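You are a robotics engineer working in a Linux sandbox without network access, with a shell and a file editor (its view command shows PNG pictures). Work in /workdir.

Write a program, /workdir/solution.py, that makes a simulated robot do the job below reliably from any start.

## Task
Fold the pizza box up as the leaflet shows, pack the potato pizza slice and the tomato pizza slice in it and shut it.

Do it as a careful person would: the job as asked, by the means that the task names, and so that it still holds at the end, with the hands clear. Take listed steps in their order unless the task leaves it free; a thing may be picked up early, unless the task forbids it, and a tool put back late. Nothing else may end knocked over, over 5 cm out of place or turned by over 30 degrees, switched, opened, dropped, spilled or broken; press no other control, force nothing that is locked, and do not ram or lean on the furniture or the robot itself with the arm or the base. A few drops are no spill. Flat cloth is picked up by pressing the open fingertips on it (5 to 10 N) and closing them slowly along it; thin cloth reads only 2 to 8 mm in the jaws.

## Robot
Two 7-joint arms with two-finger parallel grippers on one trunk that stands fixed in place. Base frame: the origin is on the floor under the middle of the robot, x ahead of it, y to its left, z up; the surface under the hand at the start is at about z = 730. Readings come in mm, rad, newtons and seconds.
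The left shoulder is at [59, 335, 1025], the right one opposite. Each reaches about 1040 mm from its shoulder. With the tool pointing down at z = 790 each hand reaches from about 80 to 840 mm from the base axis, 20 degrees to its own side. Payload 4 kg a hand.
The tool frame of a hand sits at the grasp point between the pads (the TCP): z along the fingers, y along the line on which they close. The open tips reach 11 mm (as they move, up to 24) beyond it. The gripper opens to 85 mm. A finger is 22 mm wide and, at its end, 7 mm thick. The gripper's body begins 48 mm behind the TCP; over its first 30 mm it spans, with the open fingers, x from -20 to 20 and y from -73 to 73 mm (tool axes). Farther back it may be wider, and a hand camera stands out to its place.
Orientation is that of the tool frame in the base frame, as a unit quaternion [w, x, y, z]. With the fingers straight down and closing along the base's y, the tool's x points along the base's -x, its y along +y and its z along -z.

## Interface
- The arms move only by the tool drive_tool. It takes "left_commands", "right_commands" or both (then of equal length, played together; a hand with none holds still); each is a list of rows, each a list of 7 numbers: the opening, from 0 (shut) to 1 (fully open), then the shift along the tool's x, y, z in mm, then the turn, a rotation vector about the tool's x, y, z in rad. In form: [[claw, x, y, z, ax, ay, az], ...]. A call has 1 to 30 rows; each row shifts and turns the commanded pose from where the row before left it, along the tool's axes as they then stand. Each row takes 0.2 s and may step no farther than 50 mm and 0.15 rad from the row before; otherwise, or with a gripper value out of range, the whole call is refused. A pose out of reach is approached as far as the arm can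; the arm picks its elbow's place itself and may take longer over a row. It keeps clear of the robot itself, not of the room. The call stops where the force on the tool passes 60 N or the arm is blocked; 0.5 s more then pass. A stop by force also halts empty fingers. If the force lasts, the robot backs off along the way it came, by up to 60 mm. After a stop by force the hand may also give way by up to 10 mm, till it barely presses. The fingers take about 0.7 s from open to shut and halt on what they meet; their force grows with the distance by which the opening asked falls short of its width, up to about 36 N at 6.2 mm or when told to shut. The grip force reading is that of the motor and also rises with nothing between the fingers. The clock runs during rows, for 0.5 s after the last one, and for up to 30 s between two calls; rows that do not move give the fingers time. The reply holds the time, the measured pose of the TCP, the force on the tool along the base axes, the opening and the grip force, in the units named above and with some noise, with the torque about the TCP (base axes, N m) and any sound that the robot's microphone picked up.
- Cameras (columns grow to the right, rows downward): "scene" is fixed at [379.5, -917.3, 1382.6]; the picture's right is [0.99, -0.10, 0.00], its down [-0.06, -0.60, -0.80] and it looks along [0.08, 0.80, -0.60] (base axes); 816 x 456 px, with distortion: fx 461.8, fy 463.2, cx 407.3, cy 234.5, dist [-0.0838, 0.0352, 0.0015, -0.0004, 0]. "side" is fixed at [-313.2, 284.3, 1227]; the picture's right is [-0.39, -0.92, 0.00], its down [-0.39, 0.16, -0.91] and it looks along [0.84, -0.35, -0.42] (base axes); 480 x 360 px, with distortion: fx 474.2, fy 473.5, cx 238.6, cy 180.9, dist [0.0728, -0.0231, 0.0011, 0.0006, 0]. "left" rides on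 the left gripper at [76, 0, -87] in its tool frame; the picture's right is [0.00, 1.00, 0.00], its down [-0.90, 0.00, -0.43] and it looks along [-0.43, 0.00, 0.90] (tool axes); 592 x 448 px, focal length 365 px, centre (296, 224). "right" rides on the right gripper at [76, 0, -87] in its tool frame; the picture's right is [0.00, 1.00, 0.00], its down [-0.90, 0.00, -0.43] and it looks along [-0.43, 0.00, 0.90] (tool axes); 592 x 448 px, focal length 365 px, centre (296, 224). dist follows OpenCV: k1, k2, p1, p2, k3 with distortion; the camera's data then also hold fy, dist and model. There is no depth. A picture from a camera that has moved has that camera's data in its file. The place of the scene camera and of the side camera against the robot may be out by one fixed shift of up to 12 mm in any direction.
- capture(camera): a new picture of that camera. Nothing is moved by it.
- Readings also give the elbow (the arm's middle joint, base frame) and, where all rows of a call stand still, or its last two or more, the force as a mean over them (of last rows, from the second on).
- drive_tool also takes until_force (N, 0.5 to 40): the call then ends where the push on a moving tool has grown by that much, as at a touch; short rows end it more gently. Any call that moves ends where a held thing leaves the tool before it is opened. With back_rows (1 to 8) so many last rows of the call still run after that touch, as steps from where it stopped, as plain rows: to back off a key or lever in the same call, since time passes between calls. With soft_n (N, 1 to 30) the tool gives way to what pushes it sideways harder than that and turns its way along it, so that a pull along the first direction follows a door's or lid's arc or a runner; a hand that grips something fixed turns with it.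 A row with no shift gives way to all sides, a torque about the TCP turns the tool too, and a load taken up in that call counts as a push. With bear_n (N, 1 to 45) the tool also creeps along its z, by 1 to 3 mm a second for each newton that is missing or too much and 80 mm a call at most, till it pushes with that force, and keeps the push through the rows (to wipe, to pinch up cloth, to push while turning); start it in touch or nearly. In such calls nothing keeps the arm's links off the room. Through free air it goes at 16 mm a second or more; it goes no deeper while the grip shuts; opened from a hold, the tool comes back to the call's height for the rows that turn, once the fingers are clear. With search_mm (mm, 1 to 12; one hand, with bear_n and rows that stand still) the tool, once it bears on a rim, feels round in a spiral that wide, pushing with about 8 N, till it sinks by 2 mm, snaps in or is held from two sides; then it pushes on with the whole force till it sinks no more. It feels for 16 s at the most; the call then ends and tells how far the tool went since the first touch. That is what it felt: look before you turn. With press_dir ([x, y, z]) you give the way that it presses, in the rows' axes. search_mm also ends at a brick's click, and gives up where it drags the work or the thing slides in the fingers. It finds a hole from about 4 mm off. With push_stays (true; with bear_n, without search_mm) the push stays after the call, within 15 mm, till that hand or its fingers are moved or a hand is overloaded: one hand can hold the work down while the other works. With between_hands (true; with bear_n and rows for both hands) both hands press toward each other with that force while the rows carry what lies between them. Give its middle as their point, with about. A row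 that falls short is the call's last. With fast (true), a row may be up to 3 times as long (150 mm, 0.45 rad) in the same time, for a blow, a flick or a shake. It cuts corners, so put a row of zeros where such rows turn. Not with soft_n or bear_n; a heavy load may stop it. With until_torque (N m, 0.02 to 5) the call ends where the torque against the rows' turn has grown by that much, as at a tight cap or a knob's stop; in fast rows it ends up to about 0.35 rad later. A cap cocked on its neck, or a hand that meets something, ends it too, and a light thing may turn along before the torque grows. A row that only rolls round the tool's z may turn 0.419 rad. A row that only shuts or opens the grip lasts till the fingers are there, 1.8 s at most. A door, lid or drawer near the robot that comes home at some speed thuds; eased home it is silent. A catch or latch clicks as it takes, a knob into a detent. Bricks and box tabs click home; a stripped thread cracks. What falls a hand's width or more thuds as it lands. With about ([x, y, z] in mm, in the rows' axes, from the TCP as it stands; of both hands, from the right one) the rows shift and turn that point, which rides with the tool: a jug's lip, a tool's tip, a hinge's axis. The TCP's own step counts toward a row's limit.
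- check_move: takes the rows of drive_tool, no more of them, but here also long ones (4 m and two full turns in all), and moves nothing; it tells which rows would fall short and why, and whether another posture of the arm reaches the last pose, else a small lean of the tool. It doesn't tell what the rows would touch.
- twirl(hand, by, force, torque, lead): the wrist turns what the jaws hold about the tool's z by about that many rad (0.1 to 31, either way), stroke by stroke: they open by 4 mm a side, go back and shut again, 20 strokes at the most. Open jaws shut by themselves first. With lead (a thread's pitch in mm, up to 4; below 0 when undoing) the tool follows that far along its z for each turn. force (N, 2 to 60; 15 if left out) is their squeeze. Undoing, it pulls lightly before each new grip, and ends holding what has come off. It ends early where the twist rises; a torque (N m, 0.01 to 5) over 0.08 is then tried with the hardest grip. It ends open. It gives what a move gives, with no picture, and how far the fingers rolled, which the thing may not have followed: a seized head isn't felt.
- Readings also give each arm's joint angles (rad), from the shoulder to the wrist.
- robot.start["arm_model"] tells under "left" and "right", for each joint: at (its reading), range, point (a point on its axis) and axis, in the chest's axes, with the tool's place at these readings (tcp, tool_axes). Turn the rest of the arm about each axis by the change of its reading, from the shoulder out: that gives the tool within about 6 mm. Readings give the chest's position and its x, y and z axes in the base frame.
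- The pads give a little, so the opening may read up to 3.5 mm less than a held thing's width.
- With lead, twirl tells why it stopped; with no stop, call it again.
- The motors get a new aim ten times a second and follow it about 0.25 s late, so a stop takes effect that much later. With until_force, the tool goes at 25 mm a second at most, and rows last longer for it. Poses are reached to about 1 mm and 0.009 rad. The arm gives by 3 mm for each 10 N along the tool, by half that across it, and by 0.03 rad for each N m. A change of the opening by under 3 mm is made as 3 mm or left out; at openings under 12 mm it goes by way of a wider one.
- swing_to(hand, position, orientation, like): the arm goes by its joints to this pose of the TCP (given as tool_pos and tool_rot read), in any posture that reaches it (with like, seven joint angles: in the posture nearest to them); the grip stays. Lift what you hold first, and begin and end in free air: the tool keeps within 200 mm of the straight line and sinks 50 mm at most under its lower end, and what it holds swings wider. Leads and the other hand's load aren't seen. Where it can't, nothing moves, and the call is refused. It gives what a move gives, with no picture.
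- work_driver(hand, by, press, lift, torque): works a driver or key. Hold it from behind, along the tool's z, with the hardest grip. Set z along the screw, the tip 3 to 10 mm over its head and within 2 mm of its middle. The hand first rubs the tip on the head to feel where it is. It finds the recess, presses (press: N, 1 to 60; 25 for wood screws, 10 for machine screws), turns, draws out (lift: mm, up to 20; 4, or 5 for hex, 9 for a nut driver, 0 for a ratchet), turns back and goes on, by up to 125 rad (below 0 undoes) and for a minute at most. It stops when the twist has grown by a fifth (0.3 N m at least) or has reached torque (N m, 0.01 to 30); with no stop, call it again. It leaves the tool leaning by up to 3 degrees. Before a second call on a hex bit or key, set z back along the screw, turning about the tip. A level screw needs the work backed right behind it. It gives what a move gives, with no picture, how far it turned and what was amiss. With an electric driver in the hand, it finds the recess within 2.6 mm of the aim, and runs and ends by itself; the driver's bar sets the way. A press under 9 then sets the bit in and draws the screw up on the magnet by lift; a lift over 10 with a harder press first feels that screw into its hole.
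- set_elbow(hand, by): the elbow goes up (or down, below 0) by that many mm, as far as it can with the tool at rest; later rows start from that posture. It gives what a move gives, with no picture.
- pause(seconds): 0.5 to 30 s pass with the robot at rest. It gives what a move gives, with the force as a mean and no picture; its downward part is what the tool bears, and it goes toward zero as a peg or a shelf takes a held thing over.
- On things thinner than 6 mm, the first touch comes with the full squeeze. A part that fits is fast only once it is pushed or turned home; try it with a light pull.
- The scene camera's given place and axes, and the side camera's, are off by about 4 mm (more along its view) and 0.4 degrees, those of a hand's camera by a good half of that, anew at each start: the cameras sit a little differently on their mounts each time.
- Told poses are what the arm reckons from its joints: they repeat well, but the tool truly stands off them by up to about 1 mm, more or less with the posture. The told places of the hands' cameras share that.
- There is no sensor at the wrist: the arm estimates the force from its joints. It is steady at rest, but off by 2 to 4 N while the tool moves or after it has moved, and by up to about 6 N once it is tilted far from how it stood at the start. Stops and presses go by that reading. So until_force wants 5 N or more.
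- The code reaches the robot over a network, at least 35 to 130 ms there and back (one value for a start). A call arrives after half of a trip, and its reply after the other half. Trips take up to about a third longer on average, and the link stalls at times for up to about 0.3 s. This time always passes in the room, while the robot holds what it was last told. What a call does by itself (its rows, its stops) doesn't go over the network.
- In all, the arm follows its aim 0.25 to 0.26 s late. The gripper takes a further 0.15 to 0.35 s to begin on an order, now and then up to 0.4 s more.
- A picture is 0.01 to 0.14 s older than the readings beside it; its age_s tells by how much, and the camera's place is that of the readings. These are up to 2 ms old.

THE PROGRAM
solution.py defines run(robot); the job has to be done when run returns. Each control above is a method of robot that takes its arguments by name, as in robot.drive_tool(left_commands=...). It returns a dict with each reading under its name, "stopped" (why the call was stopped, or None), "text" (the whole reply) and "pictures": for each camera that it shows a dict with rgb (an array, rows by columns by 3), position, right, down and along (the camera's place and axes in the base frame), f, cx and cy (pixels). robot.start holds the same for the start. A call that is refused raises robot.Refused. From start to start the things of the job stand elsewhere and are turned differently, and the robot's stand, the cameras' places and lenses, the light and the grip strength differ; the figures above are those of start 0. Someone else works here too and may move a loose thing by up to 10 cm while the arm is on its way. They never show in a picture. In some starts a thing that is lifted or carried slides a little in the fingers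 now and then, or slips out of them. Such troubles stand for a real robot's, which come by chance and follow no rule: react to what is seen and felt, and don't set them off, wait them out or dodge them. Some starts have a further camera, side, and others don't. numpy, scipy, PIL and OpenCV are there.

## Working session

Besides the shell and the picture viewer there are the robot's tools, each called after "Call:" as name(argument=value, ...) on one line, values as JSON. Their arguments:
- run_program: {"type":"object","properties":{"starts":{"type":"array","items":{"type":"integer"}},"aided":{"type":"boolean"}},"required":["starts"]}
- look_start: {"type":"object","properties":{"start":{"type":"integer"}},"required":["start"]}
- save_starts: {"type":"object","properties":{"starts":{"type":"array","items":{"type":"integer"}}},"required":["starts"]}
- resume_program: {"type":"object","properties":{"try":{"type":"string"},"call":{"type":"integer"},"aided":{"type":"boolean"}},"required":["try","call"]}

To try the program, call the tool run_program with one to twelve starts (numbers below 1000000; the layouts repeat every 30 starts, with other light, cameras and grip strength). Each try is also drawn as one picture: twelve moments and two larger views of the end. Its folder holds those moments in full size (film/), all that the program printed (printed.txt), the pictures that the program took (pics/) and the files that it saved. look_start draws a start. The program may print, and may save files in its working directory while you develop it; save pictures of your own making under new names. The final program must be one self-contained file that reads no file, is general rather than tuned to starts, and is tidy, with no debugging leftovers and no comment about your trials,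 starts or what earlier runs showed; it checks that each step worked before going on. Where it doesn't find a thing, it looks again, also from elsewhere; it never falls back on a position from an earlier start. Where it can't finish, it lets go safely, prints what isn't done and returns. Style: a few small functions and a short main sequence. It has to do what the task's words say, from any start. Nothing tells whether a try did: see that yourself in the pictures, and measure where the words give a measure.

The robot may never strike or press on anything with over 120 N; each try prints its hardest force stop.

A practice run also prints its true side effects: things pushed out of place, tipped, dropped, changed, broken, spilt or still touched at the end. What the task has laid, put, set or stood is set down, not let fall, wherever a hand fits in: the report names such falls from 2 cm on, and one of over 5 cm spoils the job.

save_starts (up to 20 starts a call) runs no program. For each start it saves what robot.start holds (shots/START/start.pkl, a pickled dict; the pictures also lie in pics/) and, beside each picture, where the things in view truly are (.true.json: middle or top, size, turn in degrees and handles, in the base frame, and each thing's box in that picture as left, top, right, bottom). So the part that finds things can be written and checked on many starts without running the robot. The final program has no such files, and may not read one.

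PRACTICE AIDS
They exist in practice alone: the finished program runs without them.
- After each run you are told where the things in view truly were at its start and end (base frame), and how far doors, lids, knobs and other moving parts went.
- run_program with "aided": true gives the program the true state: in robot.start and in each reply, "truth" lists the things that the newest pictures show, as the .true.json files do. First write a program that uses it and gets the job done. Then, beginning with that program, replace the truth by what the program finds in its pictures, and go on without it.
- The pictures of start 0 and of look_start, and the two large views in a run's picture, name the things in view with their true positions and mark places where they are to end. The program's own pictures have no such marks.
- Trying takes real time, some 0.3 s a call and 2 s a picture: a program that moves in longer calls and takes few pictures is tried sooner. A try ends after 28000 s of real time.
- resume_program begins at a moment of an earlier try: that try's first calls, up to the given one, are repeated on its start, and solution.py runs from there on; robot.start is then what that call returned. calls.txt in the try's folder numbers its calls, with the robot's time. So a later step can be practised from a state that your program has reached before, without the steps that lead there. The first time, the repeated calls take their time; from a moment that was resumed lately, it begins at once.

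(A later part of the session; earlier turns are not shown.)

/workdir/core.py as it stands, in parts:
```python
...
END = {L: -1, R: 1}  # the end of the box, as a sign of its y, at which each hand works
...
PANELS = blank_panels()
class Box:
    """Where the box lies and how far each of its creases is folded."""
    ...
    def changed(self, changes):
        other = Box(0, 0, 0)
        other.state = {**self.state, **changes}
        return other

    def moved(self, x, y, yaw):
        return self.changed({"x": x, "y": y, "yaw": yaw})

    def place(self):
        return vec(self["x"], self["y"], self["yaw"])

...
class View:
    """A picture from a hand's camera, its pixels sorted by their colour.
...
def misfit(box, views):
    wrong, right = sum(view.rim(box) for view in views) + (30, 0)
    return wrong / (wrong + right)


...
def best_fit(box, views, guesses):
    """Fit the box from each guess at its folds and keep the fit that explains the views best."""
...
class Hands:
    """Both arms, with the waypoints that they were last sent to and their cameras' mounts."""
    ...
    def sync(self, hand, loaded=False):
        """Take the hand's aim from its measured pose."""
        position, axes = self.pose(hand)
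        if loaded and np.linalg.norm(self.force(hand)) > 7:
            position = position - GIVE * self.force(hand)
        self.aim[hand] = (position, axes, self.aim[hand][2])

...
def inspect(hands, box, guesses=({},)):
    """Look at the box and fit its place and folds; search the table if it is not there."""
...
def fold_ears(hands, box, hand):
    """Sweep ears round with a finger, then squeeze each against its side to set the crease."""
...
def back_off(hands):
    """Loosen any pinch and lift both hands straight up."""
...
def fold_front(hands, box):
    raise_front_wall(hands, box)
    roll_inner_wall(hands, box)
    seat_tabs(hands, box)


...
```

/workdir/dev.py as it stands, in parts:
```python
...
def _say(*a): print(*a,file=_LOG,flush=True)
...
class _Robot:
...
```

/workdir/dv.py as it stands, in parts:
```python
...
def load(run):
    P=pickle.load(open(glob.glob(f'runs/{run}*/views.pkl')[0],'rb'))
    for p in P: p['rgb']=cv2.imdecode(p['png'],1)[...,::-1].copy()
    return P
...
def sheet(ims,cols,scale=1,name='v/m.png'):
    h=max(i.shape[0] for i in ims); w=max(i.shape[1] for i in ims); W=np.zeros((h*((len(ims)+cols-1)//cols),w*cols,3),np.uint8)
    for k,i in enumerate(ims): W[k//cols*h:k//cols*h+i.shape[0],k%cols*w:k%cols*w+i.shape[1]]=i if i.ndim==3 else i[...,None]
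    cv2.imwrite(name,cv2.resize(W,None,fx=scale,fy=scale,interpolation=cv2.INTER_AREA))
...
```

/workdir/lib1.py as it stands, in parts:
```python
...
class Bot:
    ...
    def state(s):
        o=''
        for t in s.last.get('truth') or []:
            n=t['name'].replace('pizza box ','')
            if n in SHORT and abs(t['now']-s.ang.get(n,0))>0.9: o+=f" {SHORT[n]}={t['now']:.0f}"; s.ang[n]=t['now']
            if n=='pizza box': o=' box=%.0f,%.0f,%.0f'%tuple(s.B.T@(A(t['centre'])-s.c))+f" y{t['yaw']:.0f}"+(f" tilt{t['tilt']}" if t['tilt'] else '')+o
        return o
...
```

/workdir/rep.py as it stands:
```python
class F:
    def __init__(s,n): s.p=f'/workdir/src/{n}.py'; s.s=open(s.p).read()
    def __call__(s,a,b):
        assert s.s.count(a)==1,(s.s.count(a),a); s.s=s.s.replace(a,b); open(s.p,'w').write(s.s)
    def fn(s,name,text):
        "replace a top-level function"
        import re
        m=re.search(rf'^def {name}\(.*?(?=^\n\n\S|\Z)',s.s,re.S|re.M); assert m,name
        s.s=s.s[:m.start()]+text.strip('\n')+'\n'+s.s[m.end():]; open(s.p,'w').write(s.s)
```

```bash
cd /workdir && cp final_v3.py solution.py; sed -n '/== calibrate/,$p' runs/091_start140/log.txt | grep -v -E 'go_to_vie|sweeps' | cut -c1-190 | sed -n '/fold_ears/,$p' | head -75
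```

```text
[185] fold_ears:9 R(127,126,22) | -0,2,-0
[191] fold_ears:10 R(79,61,23) w16.4 | -1,2,-0 s+=88 e++=162
[193] fold_ears:13 R(79,99,80) w60.0 | -1,2,-0 s+=68 e++=88
[195] fold_ears:9 R(-126,125,22) | -1,2,-0
[201] fold_ears:10 R(-81,60,23) w14.0 | -1,3,-0 s-=93 e-+=165
[203] fold_ears:13 R(-80,98,80) w60.8 | -1,3,-0 s-=67 e-+=89
== inspect call 107 pic 28 real 501 at 464,-97,180 mis 0.002 err 0,1,-0 :: s+=68/68 e++=86/88 s-=68/67 e-+=86/88 j7 -2.1 -1.8
[209] anchor:8 R(2,29,13) | 0,1,-0
[210] anchor:9 R(0,30,9) e(0,-0,7) F(1,3,15) | 0,1,-0
   press right F(-3,-4,25)
[214] fold_ears:9 L(127,-127,23) | 0,1,-0
[220] fold_ears:10 L(79,-60,25) w16.0 | 0,1,-0 s+=89 e+-=161
[222] fold_ears:13 L(80,-98,80) w59.6 g0.0 | 0,1,-0 s+=69 e+-=88
[225] fold_ears:9 L(-127,-126,23) | 0,1,-0
[230] fold_ears:10 L(-80,-60,24) w16.8 | 0,1,-0 s-=90 e--=160
[233] fold_ears:13 L(-80,-99,80) w60.4 | 0,1,-0 s-=69 e--=87
== inspect call 119 pic 30 real 584 at 465,-97,180 mis 0.002 err 1,1,-0 :: s+=69/69 e++=86/88 e+-=86/88 s-=69/69 e-+=86/88 e--=86/87 j7 -2.1 -1.8
[238] crease_in:6 L(0,-248,170) | 1,1,-0
[241] crease_in:8 R(-1,-155,15) | 1,1,-0
[242] crease_in:9 R(-1,-154,10) e(-0,0,4) F(0,3,11) | 0,1,-0
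   press right F(-4,-12,33)
[245] lift_wall:2 L(-1,-218,4) | 0,1,-0
[248] pry:5 L(0,-206,1) e(0,-12,2) F(1,-20,11) | 0,1,-0
[249] pry:6 L(0,-206,1) e(0,-12,-2) F(0,-20,5) | 0,1,-0
[253] pry:8 L(0,-193,35) e(0,-12,-0) F(1,-17,6) | 0,1,-0 inner=43
[254] lift_wall:4 L(1,-221,22) | 0,1,-0 inner=17
[256] crease_in:12 R(2,-110,99) e(2,4,2) F(-2,2,1) | 0,2,-0
[257] anchor:8 R(-0,35,13) | 0,2,-0
[259] anchor:9 R(-0,35,9) e(-0,-0,7) F(3,5,18) | 0,2,-0
   press right F(-3,-6,26)
[261] push_over:5 L(-1,-221,22) | 0,2,-0
[266] push_over:6 L(-0,-126,17) | 0,2,-0 top=9 inner=150
[268] push_over:9 L(0,-190,100) | 0,2,-0 top=1 inner=78
== inspect call 138 pic 32 real 701 at 465,-98,180 mis 0.003 err 0,1,-0 :: inner=79/78 s+=69/69 e++=86/88 e+-=86/88 s-=70/69 e-+=86/88 e--=86/87 j7 -2.1 -1.8
[280] raise_fro:5 L(-1,-162,52) w60.4 | 0,1,-0
[282] anchor:8 R(0,34,12) | 0,1,-0
[283] anchor:9 R(1,34,8) e(1,-1,6) F(-0,2,18) | 0,1,-0
   press right F(-1,-3,27)
[286] raise_fro:9 L(1,-135,25) w60.4 | 0,1,-0
[287] raise_fro:10 L(0,-125,24) e(0,-3,-1) F(0,-2,2) w61.2 | 0,1,-0
[290] raise_fro:11 L(-0,-114,55) w66.0 | 0,1,-0 front=29 inner=86
[293] raise_fro:13 L(-0,-85,61) w42.8 g0.8 | 0,1,-0 front=81 inner=73
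[295] roll_inne:10 L(-0,-77,58) e(-0,3,6) F(1,2,12) w38.0 | 0,1,-0 e--=104 e+-=105 front=91
[297] roll_inne:11 R(0,38,15) e(0,2,3) F(-1,2,3) | 0,1,-0 s-=71 s+=70
[299] roll_inne:12 R(-0,93,71) e(-0,2,3) F(-2,-0,2) w85.2 | 0,1,-0 inner=76
[301] roll_inne:13 R(-2,89,38) e(-2,-0,5) F(-2,3,12) w67.6 | 0,1,-0 s-=92 s+=92 e--=89 e+-=89 front=82 inner=91
[305] roll_inne:15 L(-1,-84,31) e(-0,3,7) F(3,3,13) w16.8 | 0,-0,-0 front=91 top=17 inner=138
[307] seat_tabs:9 L(-2,-82,20) e(-2,2,6) F(-1,0,11) w22.0 | 0,-0,1 top=20
[312] seat_tabs:10 L(-1,-89,10) w9.2 | 0,-1,1 top=56 inner=123
[315] seat_tabs:12 R(-50,-87,69) | 0,-0,1 tilt1
[318] seat_tabs:16 L(0,-88,10) w9.2 R(-50,-87,58) e(-0,-0,4) F(-3,2,8) | 0,-0,1 tilt1
[319] seat_tabs:16 L(-0,-88,10) w9.2 R(-51,-87,58) e(-1,-0,12) F(-0,4,20) | 0,-0,1 tilt1 top=59 inner=121
[321] seat_tabs:16 L(-0,-88,10) w9.2 R(-51,-88,58) e(-1,-1,18) F(3,5,32) | 0,-0,1 tilt1
[323] seat_tabs:16 L(1,-88,10) w10.8 R(-51,-88,57) e(-1,-0,17) F(1,6,29) | 0,-0,1 tilt1 s-=89 s+=89 top=70 inner=109
[325] seat_tabs:16 L(1,-88,10) w9.2 R(-51,-87,56) e(-2,-0,19) F(-1,8,32) | -1,-0,1 tilt1 top=73
   ! heard: click, click
[327] seat_tabs:16 L(-0,-89,10) w9.6 R(-52,-87,55) e(-2,-0,18) F(-0,7,29) | -1,-0,1 top=84 inner=96
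[329] seat_tabs:17 L(0,-87,10) w70.4 | -1,-0,1 tilt1 top=86 inner=94
[332] seat_tabs:18 R(-20,61,150) | -1,-0,1
[333] seat_tabs:19 L(0,-88,100) w70.4 | -1,-0,1
== inspect call 168 pic 34 real 891 at 467,-97,181 mis 0.003 err 1,1,0 :: front=91/89 top=85/85 inner=95/94 s+=89/89 e++=86/87 e+-=86/90 s-=90/89 e-+=86/87 e--=86/90 j7 -2.1 -1.8
[345] slide:9 L(0,-35,10) R(-44,216,7) | 1,1,0
[346] slide:10 L(-0,-34,7) e(-0,0,7) F(4,0,15) R(-45,215,4) e(0,0,6) F(0,2,14) | 1,1,0
[349] slide:12 L(33,36,7) e(-4,-2,6) F(-3,-3,13) R(-8,285,4) e(-4,-3,6) F(-4,-2,11) | 25,59,-1
[350] slide:13 L(36,38,7) e(-4,-1,7) F(-4,-0,11) R(-5,288,4) e(-4,-2,6) F(-5,0,12) | 27,62,-1
[352] slide:15 L(36,37,94) R(-4,287,91) | 28,62,-1
== inspect call 176 pic 36 real 917 at 441,-160,180 mis 0.003 err 1,0,0 :: front=91/89 top=85/85 inner=95/94 s+=89/89 e++=86/87 e+-=86/90 s-=90/89 e-+=86/87 e--=86/90 j7 -2.2 -1.7
[356] slide:9 L(-1,-35,9) R(-46,215,6) | 1,0,0
[357] slide:10 L(-0,-35,7) e(0,0,7) F(2,-1,11) R(-46,216,4) e(-1,0,6) F(-1,3,14) | 1,0,0
[358] slide:12 L(7,-25,7) e(-4,-1,7) F(-1,-2,12) R(-40,223,4) e(-4,-2,6) F(-5,-2,14) | 6,6,0
[359] slide:13 L(11,-23,7) e(-4,1,7) F(-2,1,11) R(-36,225,4) e(-4,-2,6) F(-4,-0,13) | 9,8,0
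[360] slide:15 L(12,-25,94) R(-35,224,90) | 9,8,-1
== inspect call 184 pic 38 real 935 at 432,-167,179 mis 0.003 err 0,1,-0 :: front=91/89 top=85/85 inner=95/94 s+=89/89 e++=86/87 e+-=85/90 s-=90/89 e-+=86/87 e--=86/90 j7 -2.2 -1.7
[364] raise_bac:10 R(-0,379,198) e(-0,1,-2) F(-2,3,4) | 0,1,-0
[366] anchor:8 L(1,25,14) | 0,1,-0
```

```bash
cd /workdir && ls runs/090_start140/pics | grep png | tr '\n' ' '; cat runs/090_start140/pics/016_left.json | head -c 600; echo; sed -n '13,100p' runs/090_start140/calls.txt | awk '{printf "%s:%s:%s ", $1,$2,substr($4,1,3)}'; echo; grep -E '== (survey|inspect|calib)' runs/091_start140/log.txt | cut -c1-90 | head -8; sed -n '/^class View/,/def project/p' src/b_vision.py
```

```text
000_left.png 000_right.png 000_scene.png 000_side.png 006_left.png 007_right.png 009_left.png 010_right.png 013_left.png 014_right.png 016_left.png 017_right.png 026_left.png 027_right.png 035_left.png 036_right.png 045_left.png 046_right.png 049_left.png 050_right.png 052_left.png 053_right.png 056_left.png 057_right.png 076_left.png 077_right.png 095_left.png 096_right.png 117_left.png 118_right.png 131_left.png 132_right.png 145_left.png 146_right.png 167_left.png 168_right.png 190_left.png 191_right.png 210_left.png 211_right.png 229_left.png 230_right.png 248_left.png 249_right.png {"position": [468.3, 245.6, 1166.1], "right": [1.0, 0.0037, 0.0079], "down": [-0.0001, -0.9026, 0.4305], "along": [0.0088, -0.4305, -0.9026], "f": 365.3, "cx": 296.0, "cy": 224.0, "age_s": 0.121}
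13:16.7:dri 14:16.8:cap 15:17.0:cap 16:31.2:dri 17:32.4:dri 18:34.7:dri 19:35.7:dri 20:37.4:dri 21:38.8:dri 22:38.9:cap 23:39.0:cap 24:41.2:dri 25:42.4:dri 26:44.2:dri 27:45.2:dri 28:46.8:dri 29:48.3:dri 30:48.4:cap 31:48.5:cap 32:50.6:dri 33:51.8:dri 34:53.4:dri 35:54.4:dri 36:55.9:dri 37:57.5:dri 38:57.5:cap 39:57.7:cap 40:63.2:dri 41:63.2:cap 42:63.4:cap 43:66.4:dri 44:66.5:cap 45:66.7:cap 46:69.7:dri 47:69.7:cap 48:69.9:cap 49:72.3:dri 50:73.4:dri 51:75.4:dri 52:78.4:dri 53:80.0:dri 54:82.4:dri 55:83.3:dri 56:87.5:dri 57:88.9:dri 58:90.0:dri 59:94.2:dri 60:96.9:dri 61:99.8:dri 62:99.9:cap 63:100.1:cap 64:102.5:dri 65:103.5:dri 66:105.5:dri 67:109.2:dri 68:110.8:dri 69:113.2:dri 70:114.2:dri 71:118.4:dri 72:119.7:dri 73:120.7:dri 74:124.9:dri 75:126.9:dri 76:129.8:dri 77:129.9:cap 78:130.1:cap 79:132.6:dri 80:133.7:dri 81:135.7:dri 82:143.0:dri 83:144.8:dri 84:146.4:dri 85:148.8:dri 86:149.8:dri 87:154.0:dri 88:155.4:dri 89:156.5:dri 90:160.7:dri 91:162.7:dri 92:170.0:dri 93:171.8:dri 94:171.9:cap 95:172.0:cap 96:174.5:dri 97:175.7:dri 98:177.7:dri 99:179.7:dri 100:185.4:dri 
== survey call 15 pic 8 real 51 at 463,-87,193 mis 0.002 err 1,1,0 :: j7 -1.9 -1.6
== inspect call 23 pic 10 real 106 at 463,-90,187 mis 0.002 err 1,1,-0 :: j7 -2.1 -2.0
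== inspect call 31 pic 12 real 134 at 462,-92,185 mis 0.002 err 0,0,0 :: j7 -2.1 -2.0
== inspect call 39 pic 14 real 162 at 461,-91,181 mis 0.002 err 1,1,-0 :: j7 -2.1 -2.0
== calibrate call 48 pic 20 real 188 at 461,-91,181 mis 0.002 err 1,1,-0 :: j7 -2.2 -1.8
== inspect call 63 pic 22 real 254 at 460,-94,181 mis 0.002 err 0,1,0 :: j7 -2.2 -1.9
== inspect call 78 pic 24 real 318 at 461,-98,180 mis 0.002 err 1,1,-0 :: s+=73/72 j7 -2.2
== inspect call 95 pic 26 real 421 at 463,-96,180 mis 0.002 err -0,1,-0 :: s+=73/72 s-=73/
class View:
    """A picture from a hand's camera, its pixels sorted by their colour.

    The room's floor is brown too, so only what is brown over the table counts as card.
    """

    def __init__(self, picture, mount, opening):
        self.mount = mount
        self.position = np.array(picture["position"], float)
        self.axes = np.column_stack([picture[key] for key in ("right", "down", "along")])
        self.focal, self.centre = picture["f"], vec(picture["cx"], picture["cy"]) - 0.5
        rgb = cv2.GaussianBlur(picture["rgb"].astype(np.float32), (0, 0), 0.8) + 1
        rows, columns = np.indices(rgb.shape[:2])
        across = np.abs(columns - self.centre[0])
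        beside = np.maximum(0, across - 42 - 1.6 * opening)
        self.clear = ((rows < self.centre[1] + 0.085 * self.focal + 0.6 * beside)
                      | (across < 1.4 * opening - 10))
        lit = self.clear & (rgb.max(axis=2) > 35)
        red, blue = np.log(rgb[..., 0] / rgb[..., 1]), np.log(rgb[..., 2] / rgb[..., 1])
        green = lit & (red < -0.04) & (blue < -0.08)
        self.red = (red - (np.median(red[green]) if green.any() else -0.14)) / 0.335
        self.blue = blue - (np.median(blue[green]) if green.any() else -0.23)
        self.green = rgb[..., 1]
        slope = np.hypot(*np.gradient(np.log(self.green)))
        self.contrast = cv2.dilate(np.minimum(slope / 0.06, 1) * self.clear, np.ones((3, 3)))
        self.table = (lit & (self.red < 0.28) & (np.abs(self.blue) < 0.13)).astype(np.float32)
        self.brown = (lit & (self.red > 0.7) & (self.red < 1.9)).astype(np.float32)
        self.card = self.brown * convex_hull(cv2.erode(self.table, np.ones((9, 9))))

    def camera(self, mount=None):
        """The camera's place and axes; mount holds its own shift and turn and its arm's offset."""
        mount = self.mount if mount is None else mount
        return (self.position + self.axes @ mount[:3] + vec(*mount[6:], 0),
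                self.axes @ turn(mount[3:6], 1))

    def project(self, points, mount=None):
```

```bash
cd /workdir && cat > t32.py <<'E'
import json,glob
from dv import *
def ld(n):
    d=json.load(open(f'runs/090_start140/pics/{n}.json')); d['rgb']=cv2.imread(f'runs/090_start140/pics/{n}.png')[...,::-1].copy(); return d
b=Box(463,-88,190); ims=[]
S={('side',1):70,('side',-1):70}; E1={('ear',1,1):86,('ear',-1,1):80}; E2={('ear',1,-1):86,('ear',-1,-1):86}
for n,g in ((26,{}),(35,{}),(45,{}),(76,{('side',1):70}),(95,{('side',-1):10}),(117,S),(131,E1),(145,E2),(167,{'inner':78}),(190,{'front':52})):
    P=[ld(f'{n:03d}_left'),ld(f'{n+1:03d}_right')]
    V=[View(p,np.zeros(8),60 if n>120 else 0) for p in P]
    b=min((best_fit(q,V,[g]) for q in (b,b.moved(472,-91,192))),key=lambda q:misfit(q,V))
    print(n,b.place(),f'{misfit(b,V):.3f}',{k:round(b[k]) for k in PANELS if abs(b[k])>3},flush=True)
    if n in (95,117,131): ims+=[p['rgb'][...,::-1].copy() for p in P]
sheet(ims[0::2]+ims[1::2],3,0.75)
E
time python3 t32.py; sed -n '/call 63 pic/,/call 95 pic/p' runs/091_start140/log.txt | grep -v go_to | cut -c1-120
```

```text
26 [464.6 -93.  187.9] 0.008 {}
35 [463.7 -93.7 184.7] 0.010 {}
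45 [462.1 -92.9 181.6] 0.012 {}
76 [459.7 -95.6 180.9] 0.050 {('side', 1): 56}
95 [ 463.6 -100.   180.6] 0.022 {('side', 1): 73, ('side', -1): -4}
117 [465.9 -97.1 180.6] 0.035 {('side', 1): 73, ('side', -1): 76}
131 [475.6 -88.5 192.7] 0.004 {('side', 1): 70, ('ear', 1, 1): 86, ('side', -1): 61, ('ear', -1, 1): 80}
145 [474.9 -89.  193.2] 0.010 {('side', 1): 69, ('ear', 1, 1): 86, ('ear', 1, -1): 86, ('side', -1): 75, ('ear', -1, 1): 80, ('ear', -1, -1): 86}
167 [474.8 -83.2 193.2] 0.021 {'inner': 84, ('side', 1): 70, ('ear', 1, 1): 86, ('ear', 1, -1): 86, ('side', -1): 76, ('ear', -1, 1): 80, ('ear', -1, -1): 86}
190 [473.6 -83.6 193. ] 0.031 {'front': 56, 'inner': 83, ('side', 1): 74, ('ear', 1, 1): 86, ('ear', 1, -1): 86, ('side', -1): 77, ('ear', -1, 1): 80, ('ear', -1, -1): 86}
== inspect call 63 pic 22 real 254 at 460,-94,181 mis 0.002 err 0,1,0 :: j7 -2.2 -1.9
[107] anchor:8 R(1,25,12) | 0,1,0
[108] anchor:9 R(0,25,9) e(0,0,7) F(2,4,17) | 0,1,0
   press right F(2,3,39)
[113] raise_sid:7 L(140,-26,150) | 0,1,0
[116] lift_wall:2 L(158,23,5) | 0,1,0
[118] pry:5 L(147,26,1) e(12,1,2) F(15,-1,11) | 0,1,0
[119] pry:6 L(147,26,1) e(12,1,-2) F(14,2,3) | 0,1,0
[123] pry:8 L(130,26,35) e(10,1,0) F(12,0,6) | -4,2,-1 s+=44
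[125] lift_wall:4 L(162,26,21) | -4,2,-1 s+=18
[126] push_over:5 L(162,-26,21) | -4,2,-1
[130] push_over:6 L(66,-23,25) e(2,2,6) F(7,-1,11) | -4,2,-1 s+=141 e+-=-14 e++=-14
[132] push_over:9 L(127,-24,101) | -4,3,-1 s+=73 e+-=-0 e++=-0
== inspect call 78 pic 24 real 318 at 461,-98,180 mis 0.002 err 1,1,-0 :: s+=73/72 j7 -2.2 -1.8
[138] anchor:8 L(-0,-25,13) | 1,1,-0
[139] anchor:9 L(-0,-25,9) e(-0,0,7) F(2,-2,17) | 1,2,-0
   press left F(-8,-1,38)
[150] raise_sid:7 R(-139,25,149) | -0,2,-0
[152] lift_wall:2 R(-157,-26,3) | -0,2,-0
[154] pry:5 R(-147,-25,1) e(-9,0,3) F(-16,-2,3) | -0,2,-0
[156] pry:6 R(-147,-25,5) e(-9,0,3) F(-17,-1,2) | -0,2,-0 s-=5
[160] pry:8 R(-127,-24,42) e(-5,1,4) F(-9,2,6) | -0,2,-0 s-=55
[161] lift_wall:4 R(-161,-24,22) | -0,2,-0 s-=24
[162] push_over:5 R(-161,26,22) | -0,2,-0
[166] push_over:6 R(-69,24,26) e(-5,-1,7) F(-8,2,9) | -0,2,-0 s-=141 e--=-12 e-+=-12
[168] push_over:9 R(-128,24,101) | -0,2,-0 s-=73 e--=-0 e-+=-0
== inspect call 95 pic 26 real 421 at 463,-96,180 mis 0.002 err -0,1,-0 :: s+=73/72 s-=73/72 j7 -2.2 -1.9
real	0m4.899s
user	0m4.256s
sys	0m0.207s
```

View /workdir/v/m.png

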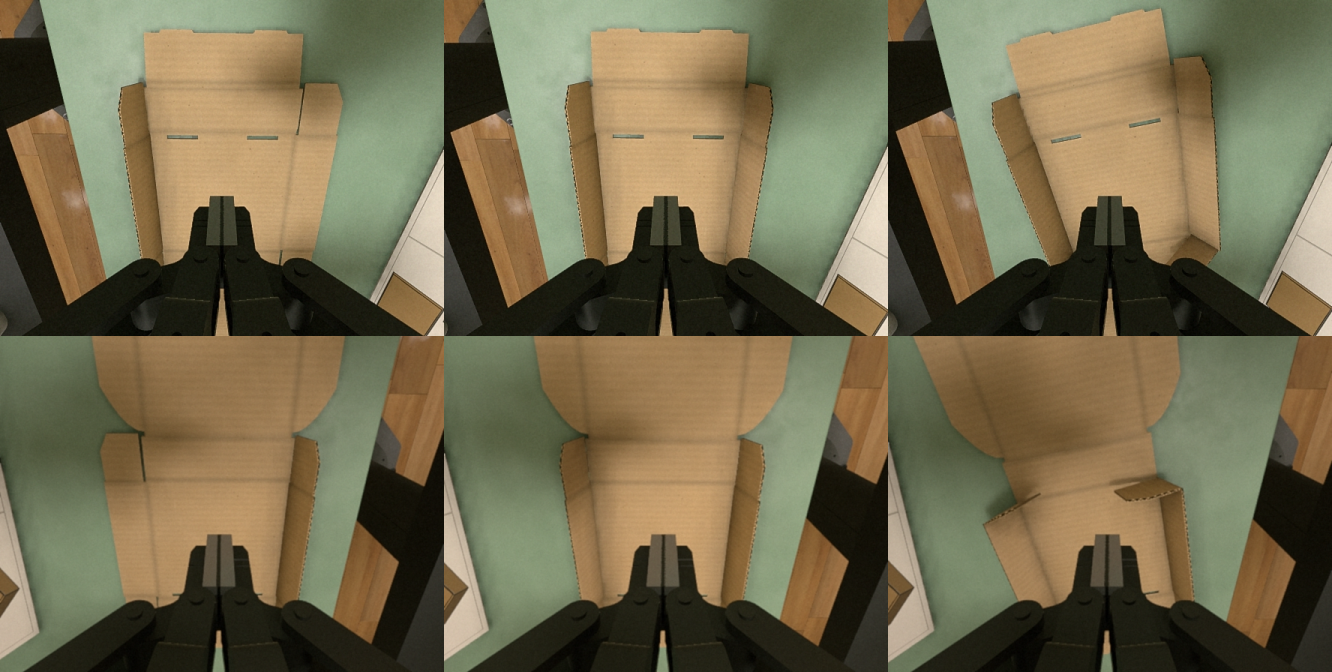

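```bash
cd /workdir && sed -n '/^def fit_box/,/^def table_map/p' src/b_vision.py; cat > t33.py <<'E'
import json,glob
from dv import *
M=list(pickle.load(open('runs/091_start140/state.pkl','rb')).values())[-1]['mount']
def ld(n):
    d=json.load(open(f'runs/090_start140/pics/{n}.json')); d['rgb']=cv2.imread(f'runs/090_start140/pics/{n}.png')[...,::-1].copy(); return d
b=Box(466,-97,180.6).changed({('side',1):73,('side',-1):73})
near,far=('ear',1,1),('ear',-1,1)
V=[View(ld(n),M[h].copy(),w) for n,h,w in (('131_left',L,0),('132_right',R,60))]
for a in (86,75,65,40):
  for b0 in (b,b.moved(475,-88,192.7)):
    q=best_fit(b0,V,[{near:86,far:a}]); print(a,q.place(),f'{misfit(q,V):.4f}',{k:round(q[k]) for k in PANELS if abs(q[k])>3})
E
python3 t33.py; python3 - <<'E'
import glob,re,numpy as np
v=[]
for f in sorted(glob.glob('/workdir/runs/0[6-9]*/log.txt')):
    for l in open(f):
        if l.startswith('== inspect') and 'front=' not in l:
            v+=[(int(a),int(b),f[14:-8]) for a,b in re.findall(r'e[+-][+-]=(\d+)/(\d+)',l)]
a=np.array([x[:2] for x in v]); print(len(a)); print(np.percentile(a,[0,1,5,50,95,100],axis=0).T); print(sorted(set(x for x in v if min(x[:2])<83)))
E
```

```text
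def fit_box(box, views, spread, reaches=(20, 12, 8, 5, 3, 3), calibrate=False):
    """Fit the named parts of the box's state to its silhouettes in the views.

    spread tells for each of them how far off it may be. With calibrate, the cameras' mounts
    are fitted too.
    """
    keys = list(spread)
    mounts = list({id(view.mount): view.mount for view in views}.values()) if calibrate else []
    scale = vec(*spread.values(), *[2.3, 2.3, 2.3, 0.25, 0.25, 0.25, 1.2, 1.2] * len(mounts))
    prior = vec(*[box[key] for key in keys], *[0] * 8 * len(mounts))
    values = np.concatenate([prior[:len(keys)], *mounts])

    def unpack(values):
        fitted = values[len(keys):].reshape(-1, 8)
        return box.changed(dict(zip(keys, values))), {id(m): f for m, f in zip(mounts, fitted)}

    def misses(values):
        trial, fitted = unpack(values)
        points = edge_points(trial)[0]
        return np.concatenate([
            np.sum((view.project(points[index], fitted.get(id(view.mount))) - edge) * out, axis=1)
            for view, (index, out, edge) in zip(views, edges)])

    for reach in reaches:
        edges = [view.find_edges(unpack(values)[0], reach) for view in views]
        miss = misses(values)
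        slope = np.column_stack([(misses(values + 0.01 * step) - miss) / 0.01
                                 for step in np.diag(scale)])
        change = np.zeros(len(values))
        for _ in range(6):
            weight = 0.3 / (1 + ((miss + slope @ change) / (0.25 * reach)) ** 2)
            change = -np.linalg.solve(slope.T * weight @ slope + np.eye(len(values)),
                                      slope.T * weight @ miss + (values - prior) / scale)
        values = values + change * scale
        for mount in mounts:
            mount[:] = unpack(values)[1][id(mount)]
    return unpack(values)[0]


def best_fit(box, views, guesses):
    """Fit the box from each guess at its folds and keep the fit that explains the views best."""
    def fitted(guess):
        trial = box.changed(guess)
        folds = {name: 6 for name in PANELS if trial[name] or name in guess}
        return fit_box(trial, views, {"x": 6, "y": 6, "yaw": 3, **folds})

    def merit(trial):
        return edge_points(trial)[0][:, 2].min() > TABLE - 10, sum(view.score(trial) for view in views)

    return max(map(fitted, guesses), key=merit)


CELL = 4.0
MAP_CORNER = vec(100, -900)
MAP_SIZE = (250, 400)


def map_cells(points):
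    """Base-frame points as (column, row) of the table's map."""
    return ((points[..., :2] - MAP_CORNER) / CELL)[..., ::-1]


def table_map(views):
86 [474.3 -87.6 192.1] 0.0024 {('side', 1): 69, ('ear', 1, 1): 86, ('side', -1): 57, ('ear', -1, 1): 86}
86 [474.3 -87.6 192.1] 0.0024 {('side', 1): 69, ('ear', 1, 1): 86, ('side', -1): 57, ('ear', -1, 1): 86}
75 [474.3 -87.6 192.1] 0.0024 {('side', 1): 69, ('ear', 1, 1): 86, ('side', -1): 57, ('ear', -1, 1): 74}
75 [474.3 -87.6 192.1] 0.0024 {('side', 1): 69, ('ear', 1, 1): 86, ('side', -1): 57, ('ear', -1, 1): 74}
65 [474.3 -87.6 192.1] 0.0024 {('side', 1): 69, ('ear', 1, 1): 86, ('side', -1): 57, ('ear', -1, 1): 65}
65 [474.3 -87.6 192.1] 0.0024 {('side', 1): 69, ('ear', 1, 1): 86, ('side', -1): 57, ('ear', -1, 1): 65}
40 [474.3 -87.6 192.1] 0.0192 {('side', 1): 69, ('ear', 1, 1): 86, ('side', -1): 58, ('ear', -1, 1): 40}
40 [474.3 -87.6 192.1] 0.0189 {('side', 1): 69, ('ear', 1, 1): 86, ('side', -1): 58, ('ear', -1, 1): 40}
500
[[86. 86. 86. 86. 86. 86.]
 [86. 86. 86. 88. 90. 92.]]
[]
```

```bash
cd /workdir && cat > x14.py <<'E'

def run(robot):
    robot=_Robot(robot)
    try:
        H=Hands(robot); H.mount=list(_pk.load(open('/workdir/runs/091_start140/state.pkl','rb')).values())[-1]['mount']
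        for h in END: H.sync(h)
        b=Box(473,-84,192.5).changed({('side',1):73,('side',-1):73,'inner':80,'front':52,**{('ear',x,y):86 for x in (1,-1) for y in (1,-1)}})
        _S['box']=b; _S['free']=0
        locked = {"front": 90, "top": 85, "inner": 95, ("side", 1): 89, ("side", -1): 89}
        G=[locked] + [{"front": a, "top": b} for a in (8, 30, 52) for b in (0, 30)]
        b=inspect(H,b,G[1:])
        for redo in (0,1,1):
            if b['front']>80: break
            try:
                if redo: fold_ears(H,b.changed({('ear',1,1):0,('ear',-1,1):0}),R)
                fold_front(H,b)
            except Blocked as e: _say('BLOCKED',e); back_off(H)
            b=inspect(H,b,G)
    except Exception: _say(_tb.format_exc()); raise
E
./build x14.py
```

```text
1398 core.py
```

Call:
resume_program(try="090_start140", call=158, aided=true)

```text
start 140: the program ran to its end; ended at 457 s after 58 calls; force stops 0; side effects: none; picture: runs/092_start140/film.png
truly, at the start (base frame, mm): pizza box middle [463.0, -88.0, 731.0], turned -167.0 degrees; potato pizza slice middle [658.0, 297.0, 754.0], turned -146.0 degrees; pizza box inside top [463.0, -90.0, 733.0], turned -167.0 degrees; tomato pizza slice middle [582.0, 248.0, 754.0], turned -151.0 degrees; small serving board middle [620.0, 272.0, 736.0], turned -148.0 degrees; pizza box back wall middle [489.0, -202.0, 731.0], turned to -0.0 degrees (shut 90.0, open 0.0); pizza box left back ear middle [598.0, -177.0, 731.0], turned to 0.0 degrees (shut 90.0, open 0.0); pizza box left side middle [572.0, -64.0, 731.0], turned to 0.0 degrees (shut 90.0, open 0.0); pizza box right back ear middle [380.0, -226.0, 731.0], turned to 0.0 degrees (shut 90.0, open 0.0); pizza box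 lid middle [514.0, -311.0, 731.0], turned to 0.0 degrees (shut 90.0, open 0.0); pizza box left lid wing middle [613.0, -292.0, 731.0], turned to 0.0 degrees (shut 90.0, open 0.0); pizza box right side middle [354.0, -113.0, 731.0], turned to 0.0 degrees (shut 90.0, open 0.0); pizza box leaflet middle [813.0, -159.0, 863.0], turned -95.0 degrees; pizza box front wall middle [437.0, 26.0, 731.0], turned to -0.0 degrees (shut 90.0, open 0.0); pizza box left front ear middle [546.0, 51.0, 731.0], turned to -0.0 degrees (shut 90.0, open 0.0); pizza box right lid wing middle [415.0, -337.0, 731.0], turned to 0.0 degrees (shut 90.0, open 0.0)
truly, at the end (base frame, mm): pizza box middle [475.0, -87.0, 732.0], turned -167.0 degrees; potato pizza slice middle [658.0, 297.0, 754.0], turned -146.0 degrees; pizza box inside top [476.0, -89.0, 733.0], turned -167.0 degrees; tomato pizza slice middle [582.0, 248.0, 754.0], turned -151.0 degrees; pizza box wall top middle [456.0, -1.0, 782.0], turned to 89.0 degrees (shut 90.0, open 0.0); pizza box front wall middle [455.0, 3.0, 757.0], turned to 89.4 degrees (shut 90.0, open 0.0); pizza box inner wall middle [457.0, -4.0, 757.0], turned to 90.2 degrees (shut 90.0, open 0.0); pizza box right front ear middle [400.0, -13.0, 757.0], turned to 89.6 degrees (shut 90.0, open 0.0); pizza box left front ear middle [512.0, 12.0, 757.0], turned to 89.6 degrees (shut 90.0, open 0.0); pizza box right back ear middle [437.0, -185.0, 757.0], turned to 92.1 degrees (shut 90.0, open 0.0); pizza box left back ear middle [552.0, -162.0, 757.0], turned to 86.8 degrees (shut 90.0, open 0.0); pizza box back wall middle [501.0, -201.0, 732.0], turned to -0.0 degrees (shut 90.0, open 0.0); pizza box right side middle [390.0, -106.0, 757.0], turned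 to 89.2 degrees (shut 90.0, open 0.0); pizza box lid middle [525.0, -310.0, 731.0], turned to 0.0 degrees (shut 90.0, open 0.0); pizza box left side middle [560.0, -68.0, 757.0], turned to 89.2 degrees (shut 90.0, open 0.0); pizza box right lid wing middle [427.0, -335.0, 732.0], turned to 0.1 degrees (shut 90.0, open 0.0)
truly, parts that move: pizza box back wall turns from 90 (shut) to 0 (open) degrees: -0 at the start, -1.2 to 0.3 on the way, -0 at the end; pizza box left back ear turns from 90 (shut) to 0 (open) degrees: 0 at the start, -13.9 to 163.8 on the way, 86.8 at the end; pizza box left side turns from 90 (shut) to 0 (open) degrees: 0 at the start, 0 to 141.6 on the way, 89.2 at the end; pizza box right back ear turns from 90 (shut) to 0 (open) degrees: 0 at the start, -13.6 to 162.1 on the way, 92.1 at the end; pizza box lid turns from 90 (shut) to 0 (open) degrees: 0 at the start, -0.3 to 0 on the way, 0 at the end; pizza box left lid wing turns from 90 (shut) to 0 (open) degrees: 0 at the start, 0 to 0.2 on the way, 0.1 at the end; pizza box right side turns from 90 (shut) to 0 (open) degrees: 0 at the start, 0 to 141.4 on the way, 89.2 at the end; pizza box front wall turns from 90 (shut) to 0 (open) degrees: -0 at the start, -0.2 to 91.7 on the way, 89.4 at the end
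```

```bash
cd /workdir && cp final_v3.py solution.py; grep -v -E 'go_to_vie|sweeps' runs/092_start140/log.txt | cut -c1-200
```

```text
== inspect call 3 pic 2 real 748 at 473,-87,193 mis 0.003 err 0,1,0 :: front=52/51 inner=80/79 s+=74/73 e++=86/86 e+-=86/87 s-=74/73 e-+=86/70 e--=86/85 j7 -2.2 -1.5
[326] raise_fro:5 L(-1,-163,53) w60.0 | 0,1,0
[328] anchor:8 R(1,36,13) | 0,1,0
[329] anchor:9 R(-0,36,9) e(-0,1,7) F(3,2,19) | 0,1,0
   press right F(-4,-4,28)
[335] raise_fro:13 L(1,-84,62) w42.0 g0.5 | 0,-0,0 e--=87 front=83 inner=73
   ! stopped in row 6 (left hand): the held thing left the tool
[337] roll_inne:10 L(0,-79,57) e(0,2,4) F(1,2,9) w37.6 | -1,0,0 e--=96 e+-=97 front=87 inner=80
[339] roll_inne:11 R(2,36,15) e(2,-0,3) F(1,2,1) | -1,0,0
[341] roll_inne:12 R(2,91,71) e(2,1,3) F(-2,1,1) w85.2 | -1,0,0 inner=83
[343] roll_inne:13 R(0,90,35) e(0,-0,3) F(-2,1,8) w67.6 | -1,0,0 s-=75 s+=92 e+-=90 inner=85
[346] roll_inne:15 L(-1,-79,58) e(-1,7,34) F(10,-8,60) w19.2 | -1,0,0 s-=79 e--=105 front=91 top=11 inner=83
BLOCKED the inner wall is caught
[351] back_off:8 L(-0,-87,168) w39.2 | -0,1,0 s-=73 e--=85 front=52 top=1 inner=79
[354] back_off:8 R(-0,90,173) w66.0 | 3,1,-1 s+=73 e+-=87
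== inspect call 21 pic 4 real 864 at 471,-88,193 mis 0.007 err 0,1,-1 :: front=48/52 top=29/1 inner=80/79 s+=75/73 e++=86/87 e+-=86/87 s-=73/73 e-+=86/70 e--=86/85 j7 -2.2 -1.4
[365] anchor:8 L(-1,-30,14) | 0,1,-1
[366] anchor:9 L(-1,-30,9) e(-1,0,7) F(-1,-1,17) | -1,1,-1 front=50
   press left F(-2,3,27)
[370] fold_ears:9 R(127,126,24) | -1,1,-1
[376] fold_ears:10 R(80,60,23) w16.0 | -1,2,-1 s+=89 e++=162
[378] fold_ears:13 R(80,99,81) w60.4 | -1,2,-1 s+=69 e++=92
[381] fold_ears:9 R(-127,127,23) | -1,2,-1
[386] fold_ears:10 R(-81,61,23) w14.4 | -1,2,-1 s-=92 e--=89 e-+=164
[389] fold_ears:13 R(-79,98,79) w60.0 | -1,2,-1 s-=67 e--=85 e-+=88
[398] raise_fro:5 L(1,-164,55) e(1,-2,3) F(-0,1,2) w60.0 | -3,-2,-1 front=42 inner=72
[400] anchor:8 R(-0,35,13) | -3,-2,-1
[401] anchor:9 R(-0,34,9) e(-0,-1,7) F(2,4,18) | -3,-2,-1
   press right F(-3,-6,26)
[406] raise_fro:13 L(1,-86,60) w42.4 g1.1 | -3,-2,-1 e--=94 e+-=92 front=83 inner=74
[408] roll_inne:10 L(0,-77,58) e(0,4,6) F(1,3,11) w38.4 | -3,-2,-1 s-=70 s+=71 e--=108 e+-=105 front=92
[410] roll_inne:11 R(2,39,15) e(3,3,3) F(-2,1,2) | -3,-2,-1
[412] roll_inne:12 R(3,93,71) e(3,3,3) F(-3,1,1) w85.2 | -3,-2,-1 inner=77
[414] roll_inne:13 R(-2,90,37) e(-2,-0,5) F(-3,1,11) w67.6 | -3,-2,-1 s-=92 s+=92 e--=90 e+-=90 front=85 inner=90
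[418] roll_inne:15 L(-0,-86,28) e(-0,1,4) F(1,2,12) w17.2 | -3,-2,-1 front=91 top=22 inner=136
[420] seat_tabs:9 L(-2,-84,19) e(-2,-1,5) F(-2,-3,12) w22.0 | -3,-3,-1
[426] seat_tabs:10 L(-0,-91,9) e(-0,-3,-0) F(1,-3,4) w9.2 | -3,-3,-1 top=57 inner=122
   ! stopped in row 2 (right hand): the held thing left the tool
[430] seat_tabs:12 R(-50,-88,68) | -4,-0,-1
[432] seat_tabs:16 L(-0,-88,8) w9.2 R(-50,-87,58) e(-0,0,4) F(-0,1,7) | -4,-0,-1
[434] seat_tabs:16 L(-0,-88,8) w9.2 R(-50,-87,57) e(-0,-0,11) F(1,3,20) | -4,-0,0 top=59
[436] seat_tabs:16 L(-0,-88,8) w9.2 R(-50,-87,57) e(-0,-0,18) F(4,3,32) | -4,-0,0 tilt1 inner=120
[438] seat_tabs:16 L(0,-89,10) w9.2 R(-51,-87,56) e(-1,0,17) F(3,5,30) | -4,-0,-1 s-=88 s+=88 top=72 inner=108
[440] seat_tabs:16 L(0,-89,10) w9.2 R(-51,-87,56) e(-1,0,19) F(4,6,33) | -4,-0,0
   ! heard: click, click
[442] seat_tabs:16 L(-0,-89,11) w9.6 R(-51,-87,55) e(-1,0,18) F(3,5,30) | -5,-0,0 top=86 inner=95
[444] seat_tabs:17 L(-1,-88,10) w70.4 | -5,-1,0 tilt1 top=90 inner=90
[447] seat_tabs:18 R(-20,61,150) | -4,-0,0
[448] seat_tabs:19 L(-1,-88,100) w70.4 | -4,-0,0
== inspect call 58 pic 6 real 1111 at 476,-87,193 mis 0.003 err 1,-0,0 :: front=92/89 top=85/89 inner=95/90 s+=90/89 e++=86/92 e+-=86/90 s-=90/89 e-+=86/87 e--=86/90 j7 -2.2 -1.5
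```

```bash
cd /workdir && python3 - <<'E'
from rep import F
d=F('d_steps')
d('''    for sx in (sx for sx in (1, -1) if box["ear", sx, sy] < 55):
''','''    for sx in (1, -1):
''')
m=F('f_main')
m('''def fold_front(hands, box):
    raise_front_wall''','''def fold_front(hands, box):
    """Lock the front wall. If it has sprung back, first set the ears by which the sides are held."""
    if box["front"] > 15:
        fold_ears(hands, box, R)
        box = inspect(hands, box)
    raise_front_wall''')
E
./build final; cp solution.py final_v4.py; diff final_v3.py final_v4.py; awk 'length>105 {print FNR": "length}' solution.py; python3 - <<'E'
import glob,re,numpy as np
v=[]
for f in sorted(glob.glob('/workdir/runs/0[6-9]*/log.txt')):
    L=open(f).read().split('\n'); i=next((k for k,l in enumerate(L) if 'raise_fro' in l),None)
    if i:
        p=[l for l in L[:i] if l.startswith('== inspect')]
        if p:
            m=re.search(r'front=(-?\d+)',p[-1]); v.append(int(m[1]) if m else 0)
print('front angle read before the first attempt:',len(v),sorted(v)[-6:])
E
```

```text
1402 core.py
768c768
<     for sx in (sx for sx in (1, -1) if box["ear", sx, sy] < 55):
---
>     for sx in (1, -1):
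1351a1352,1355
>     """Lock the front wall. If it has sprung back, first set the ears by which the sides are held."""
>     if box["front"] > 15:
>         fold_ears(hands, box, R)
>         box = inspect(hands, box)
566: 107
1108: 106
1125: 107
1248: 106
1254: 111
front angle read before the first attempt: 63 [0, 0, 0, 0, 0, 52]
```

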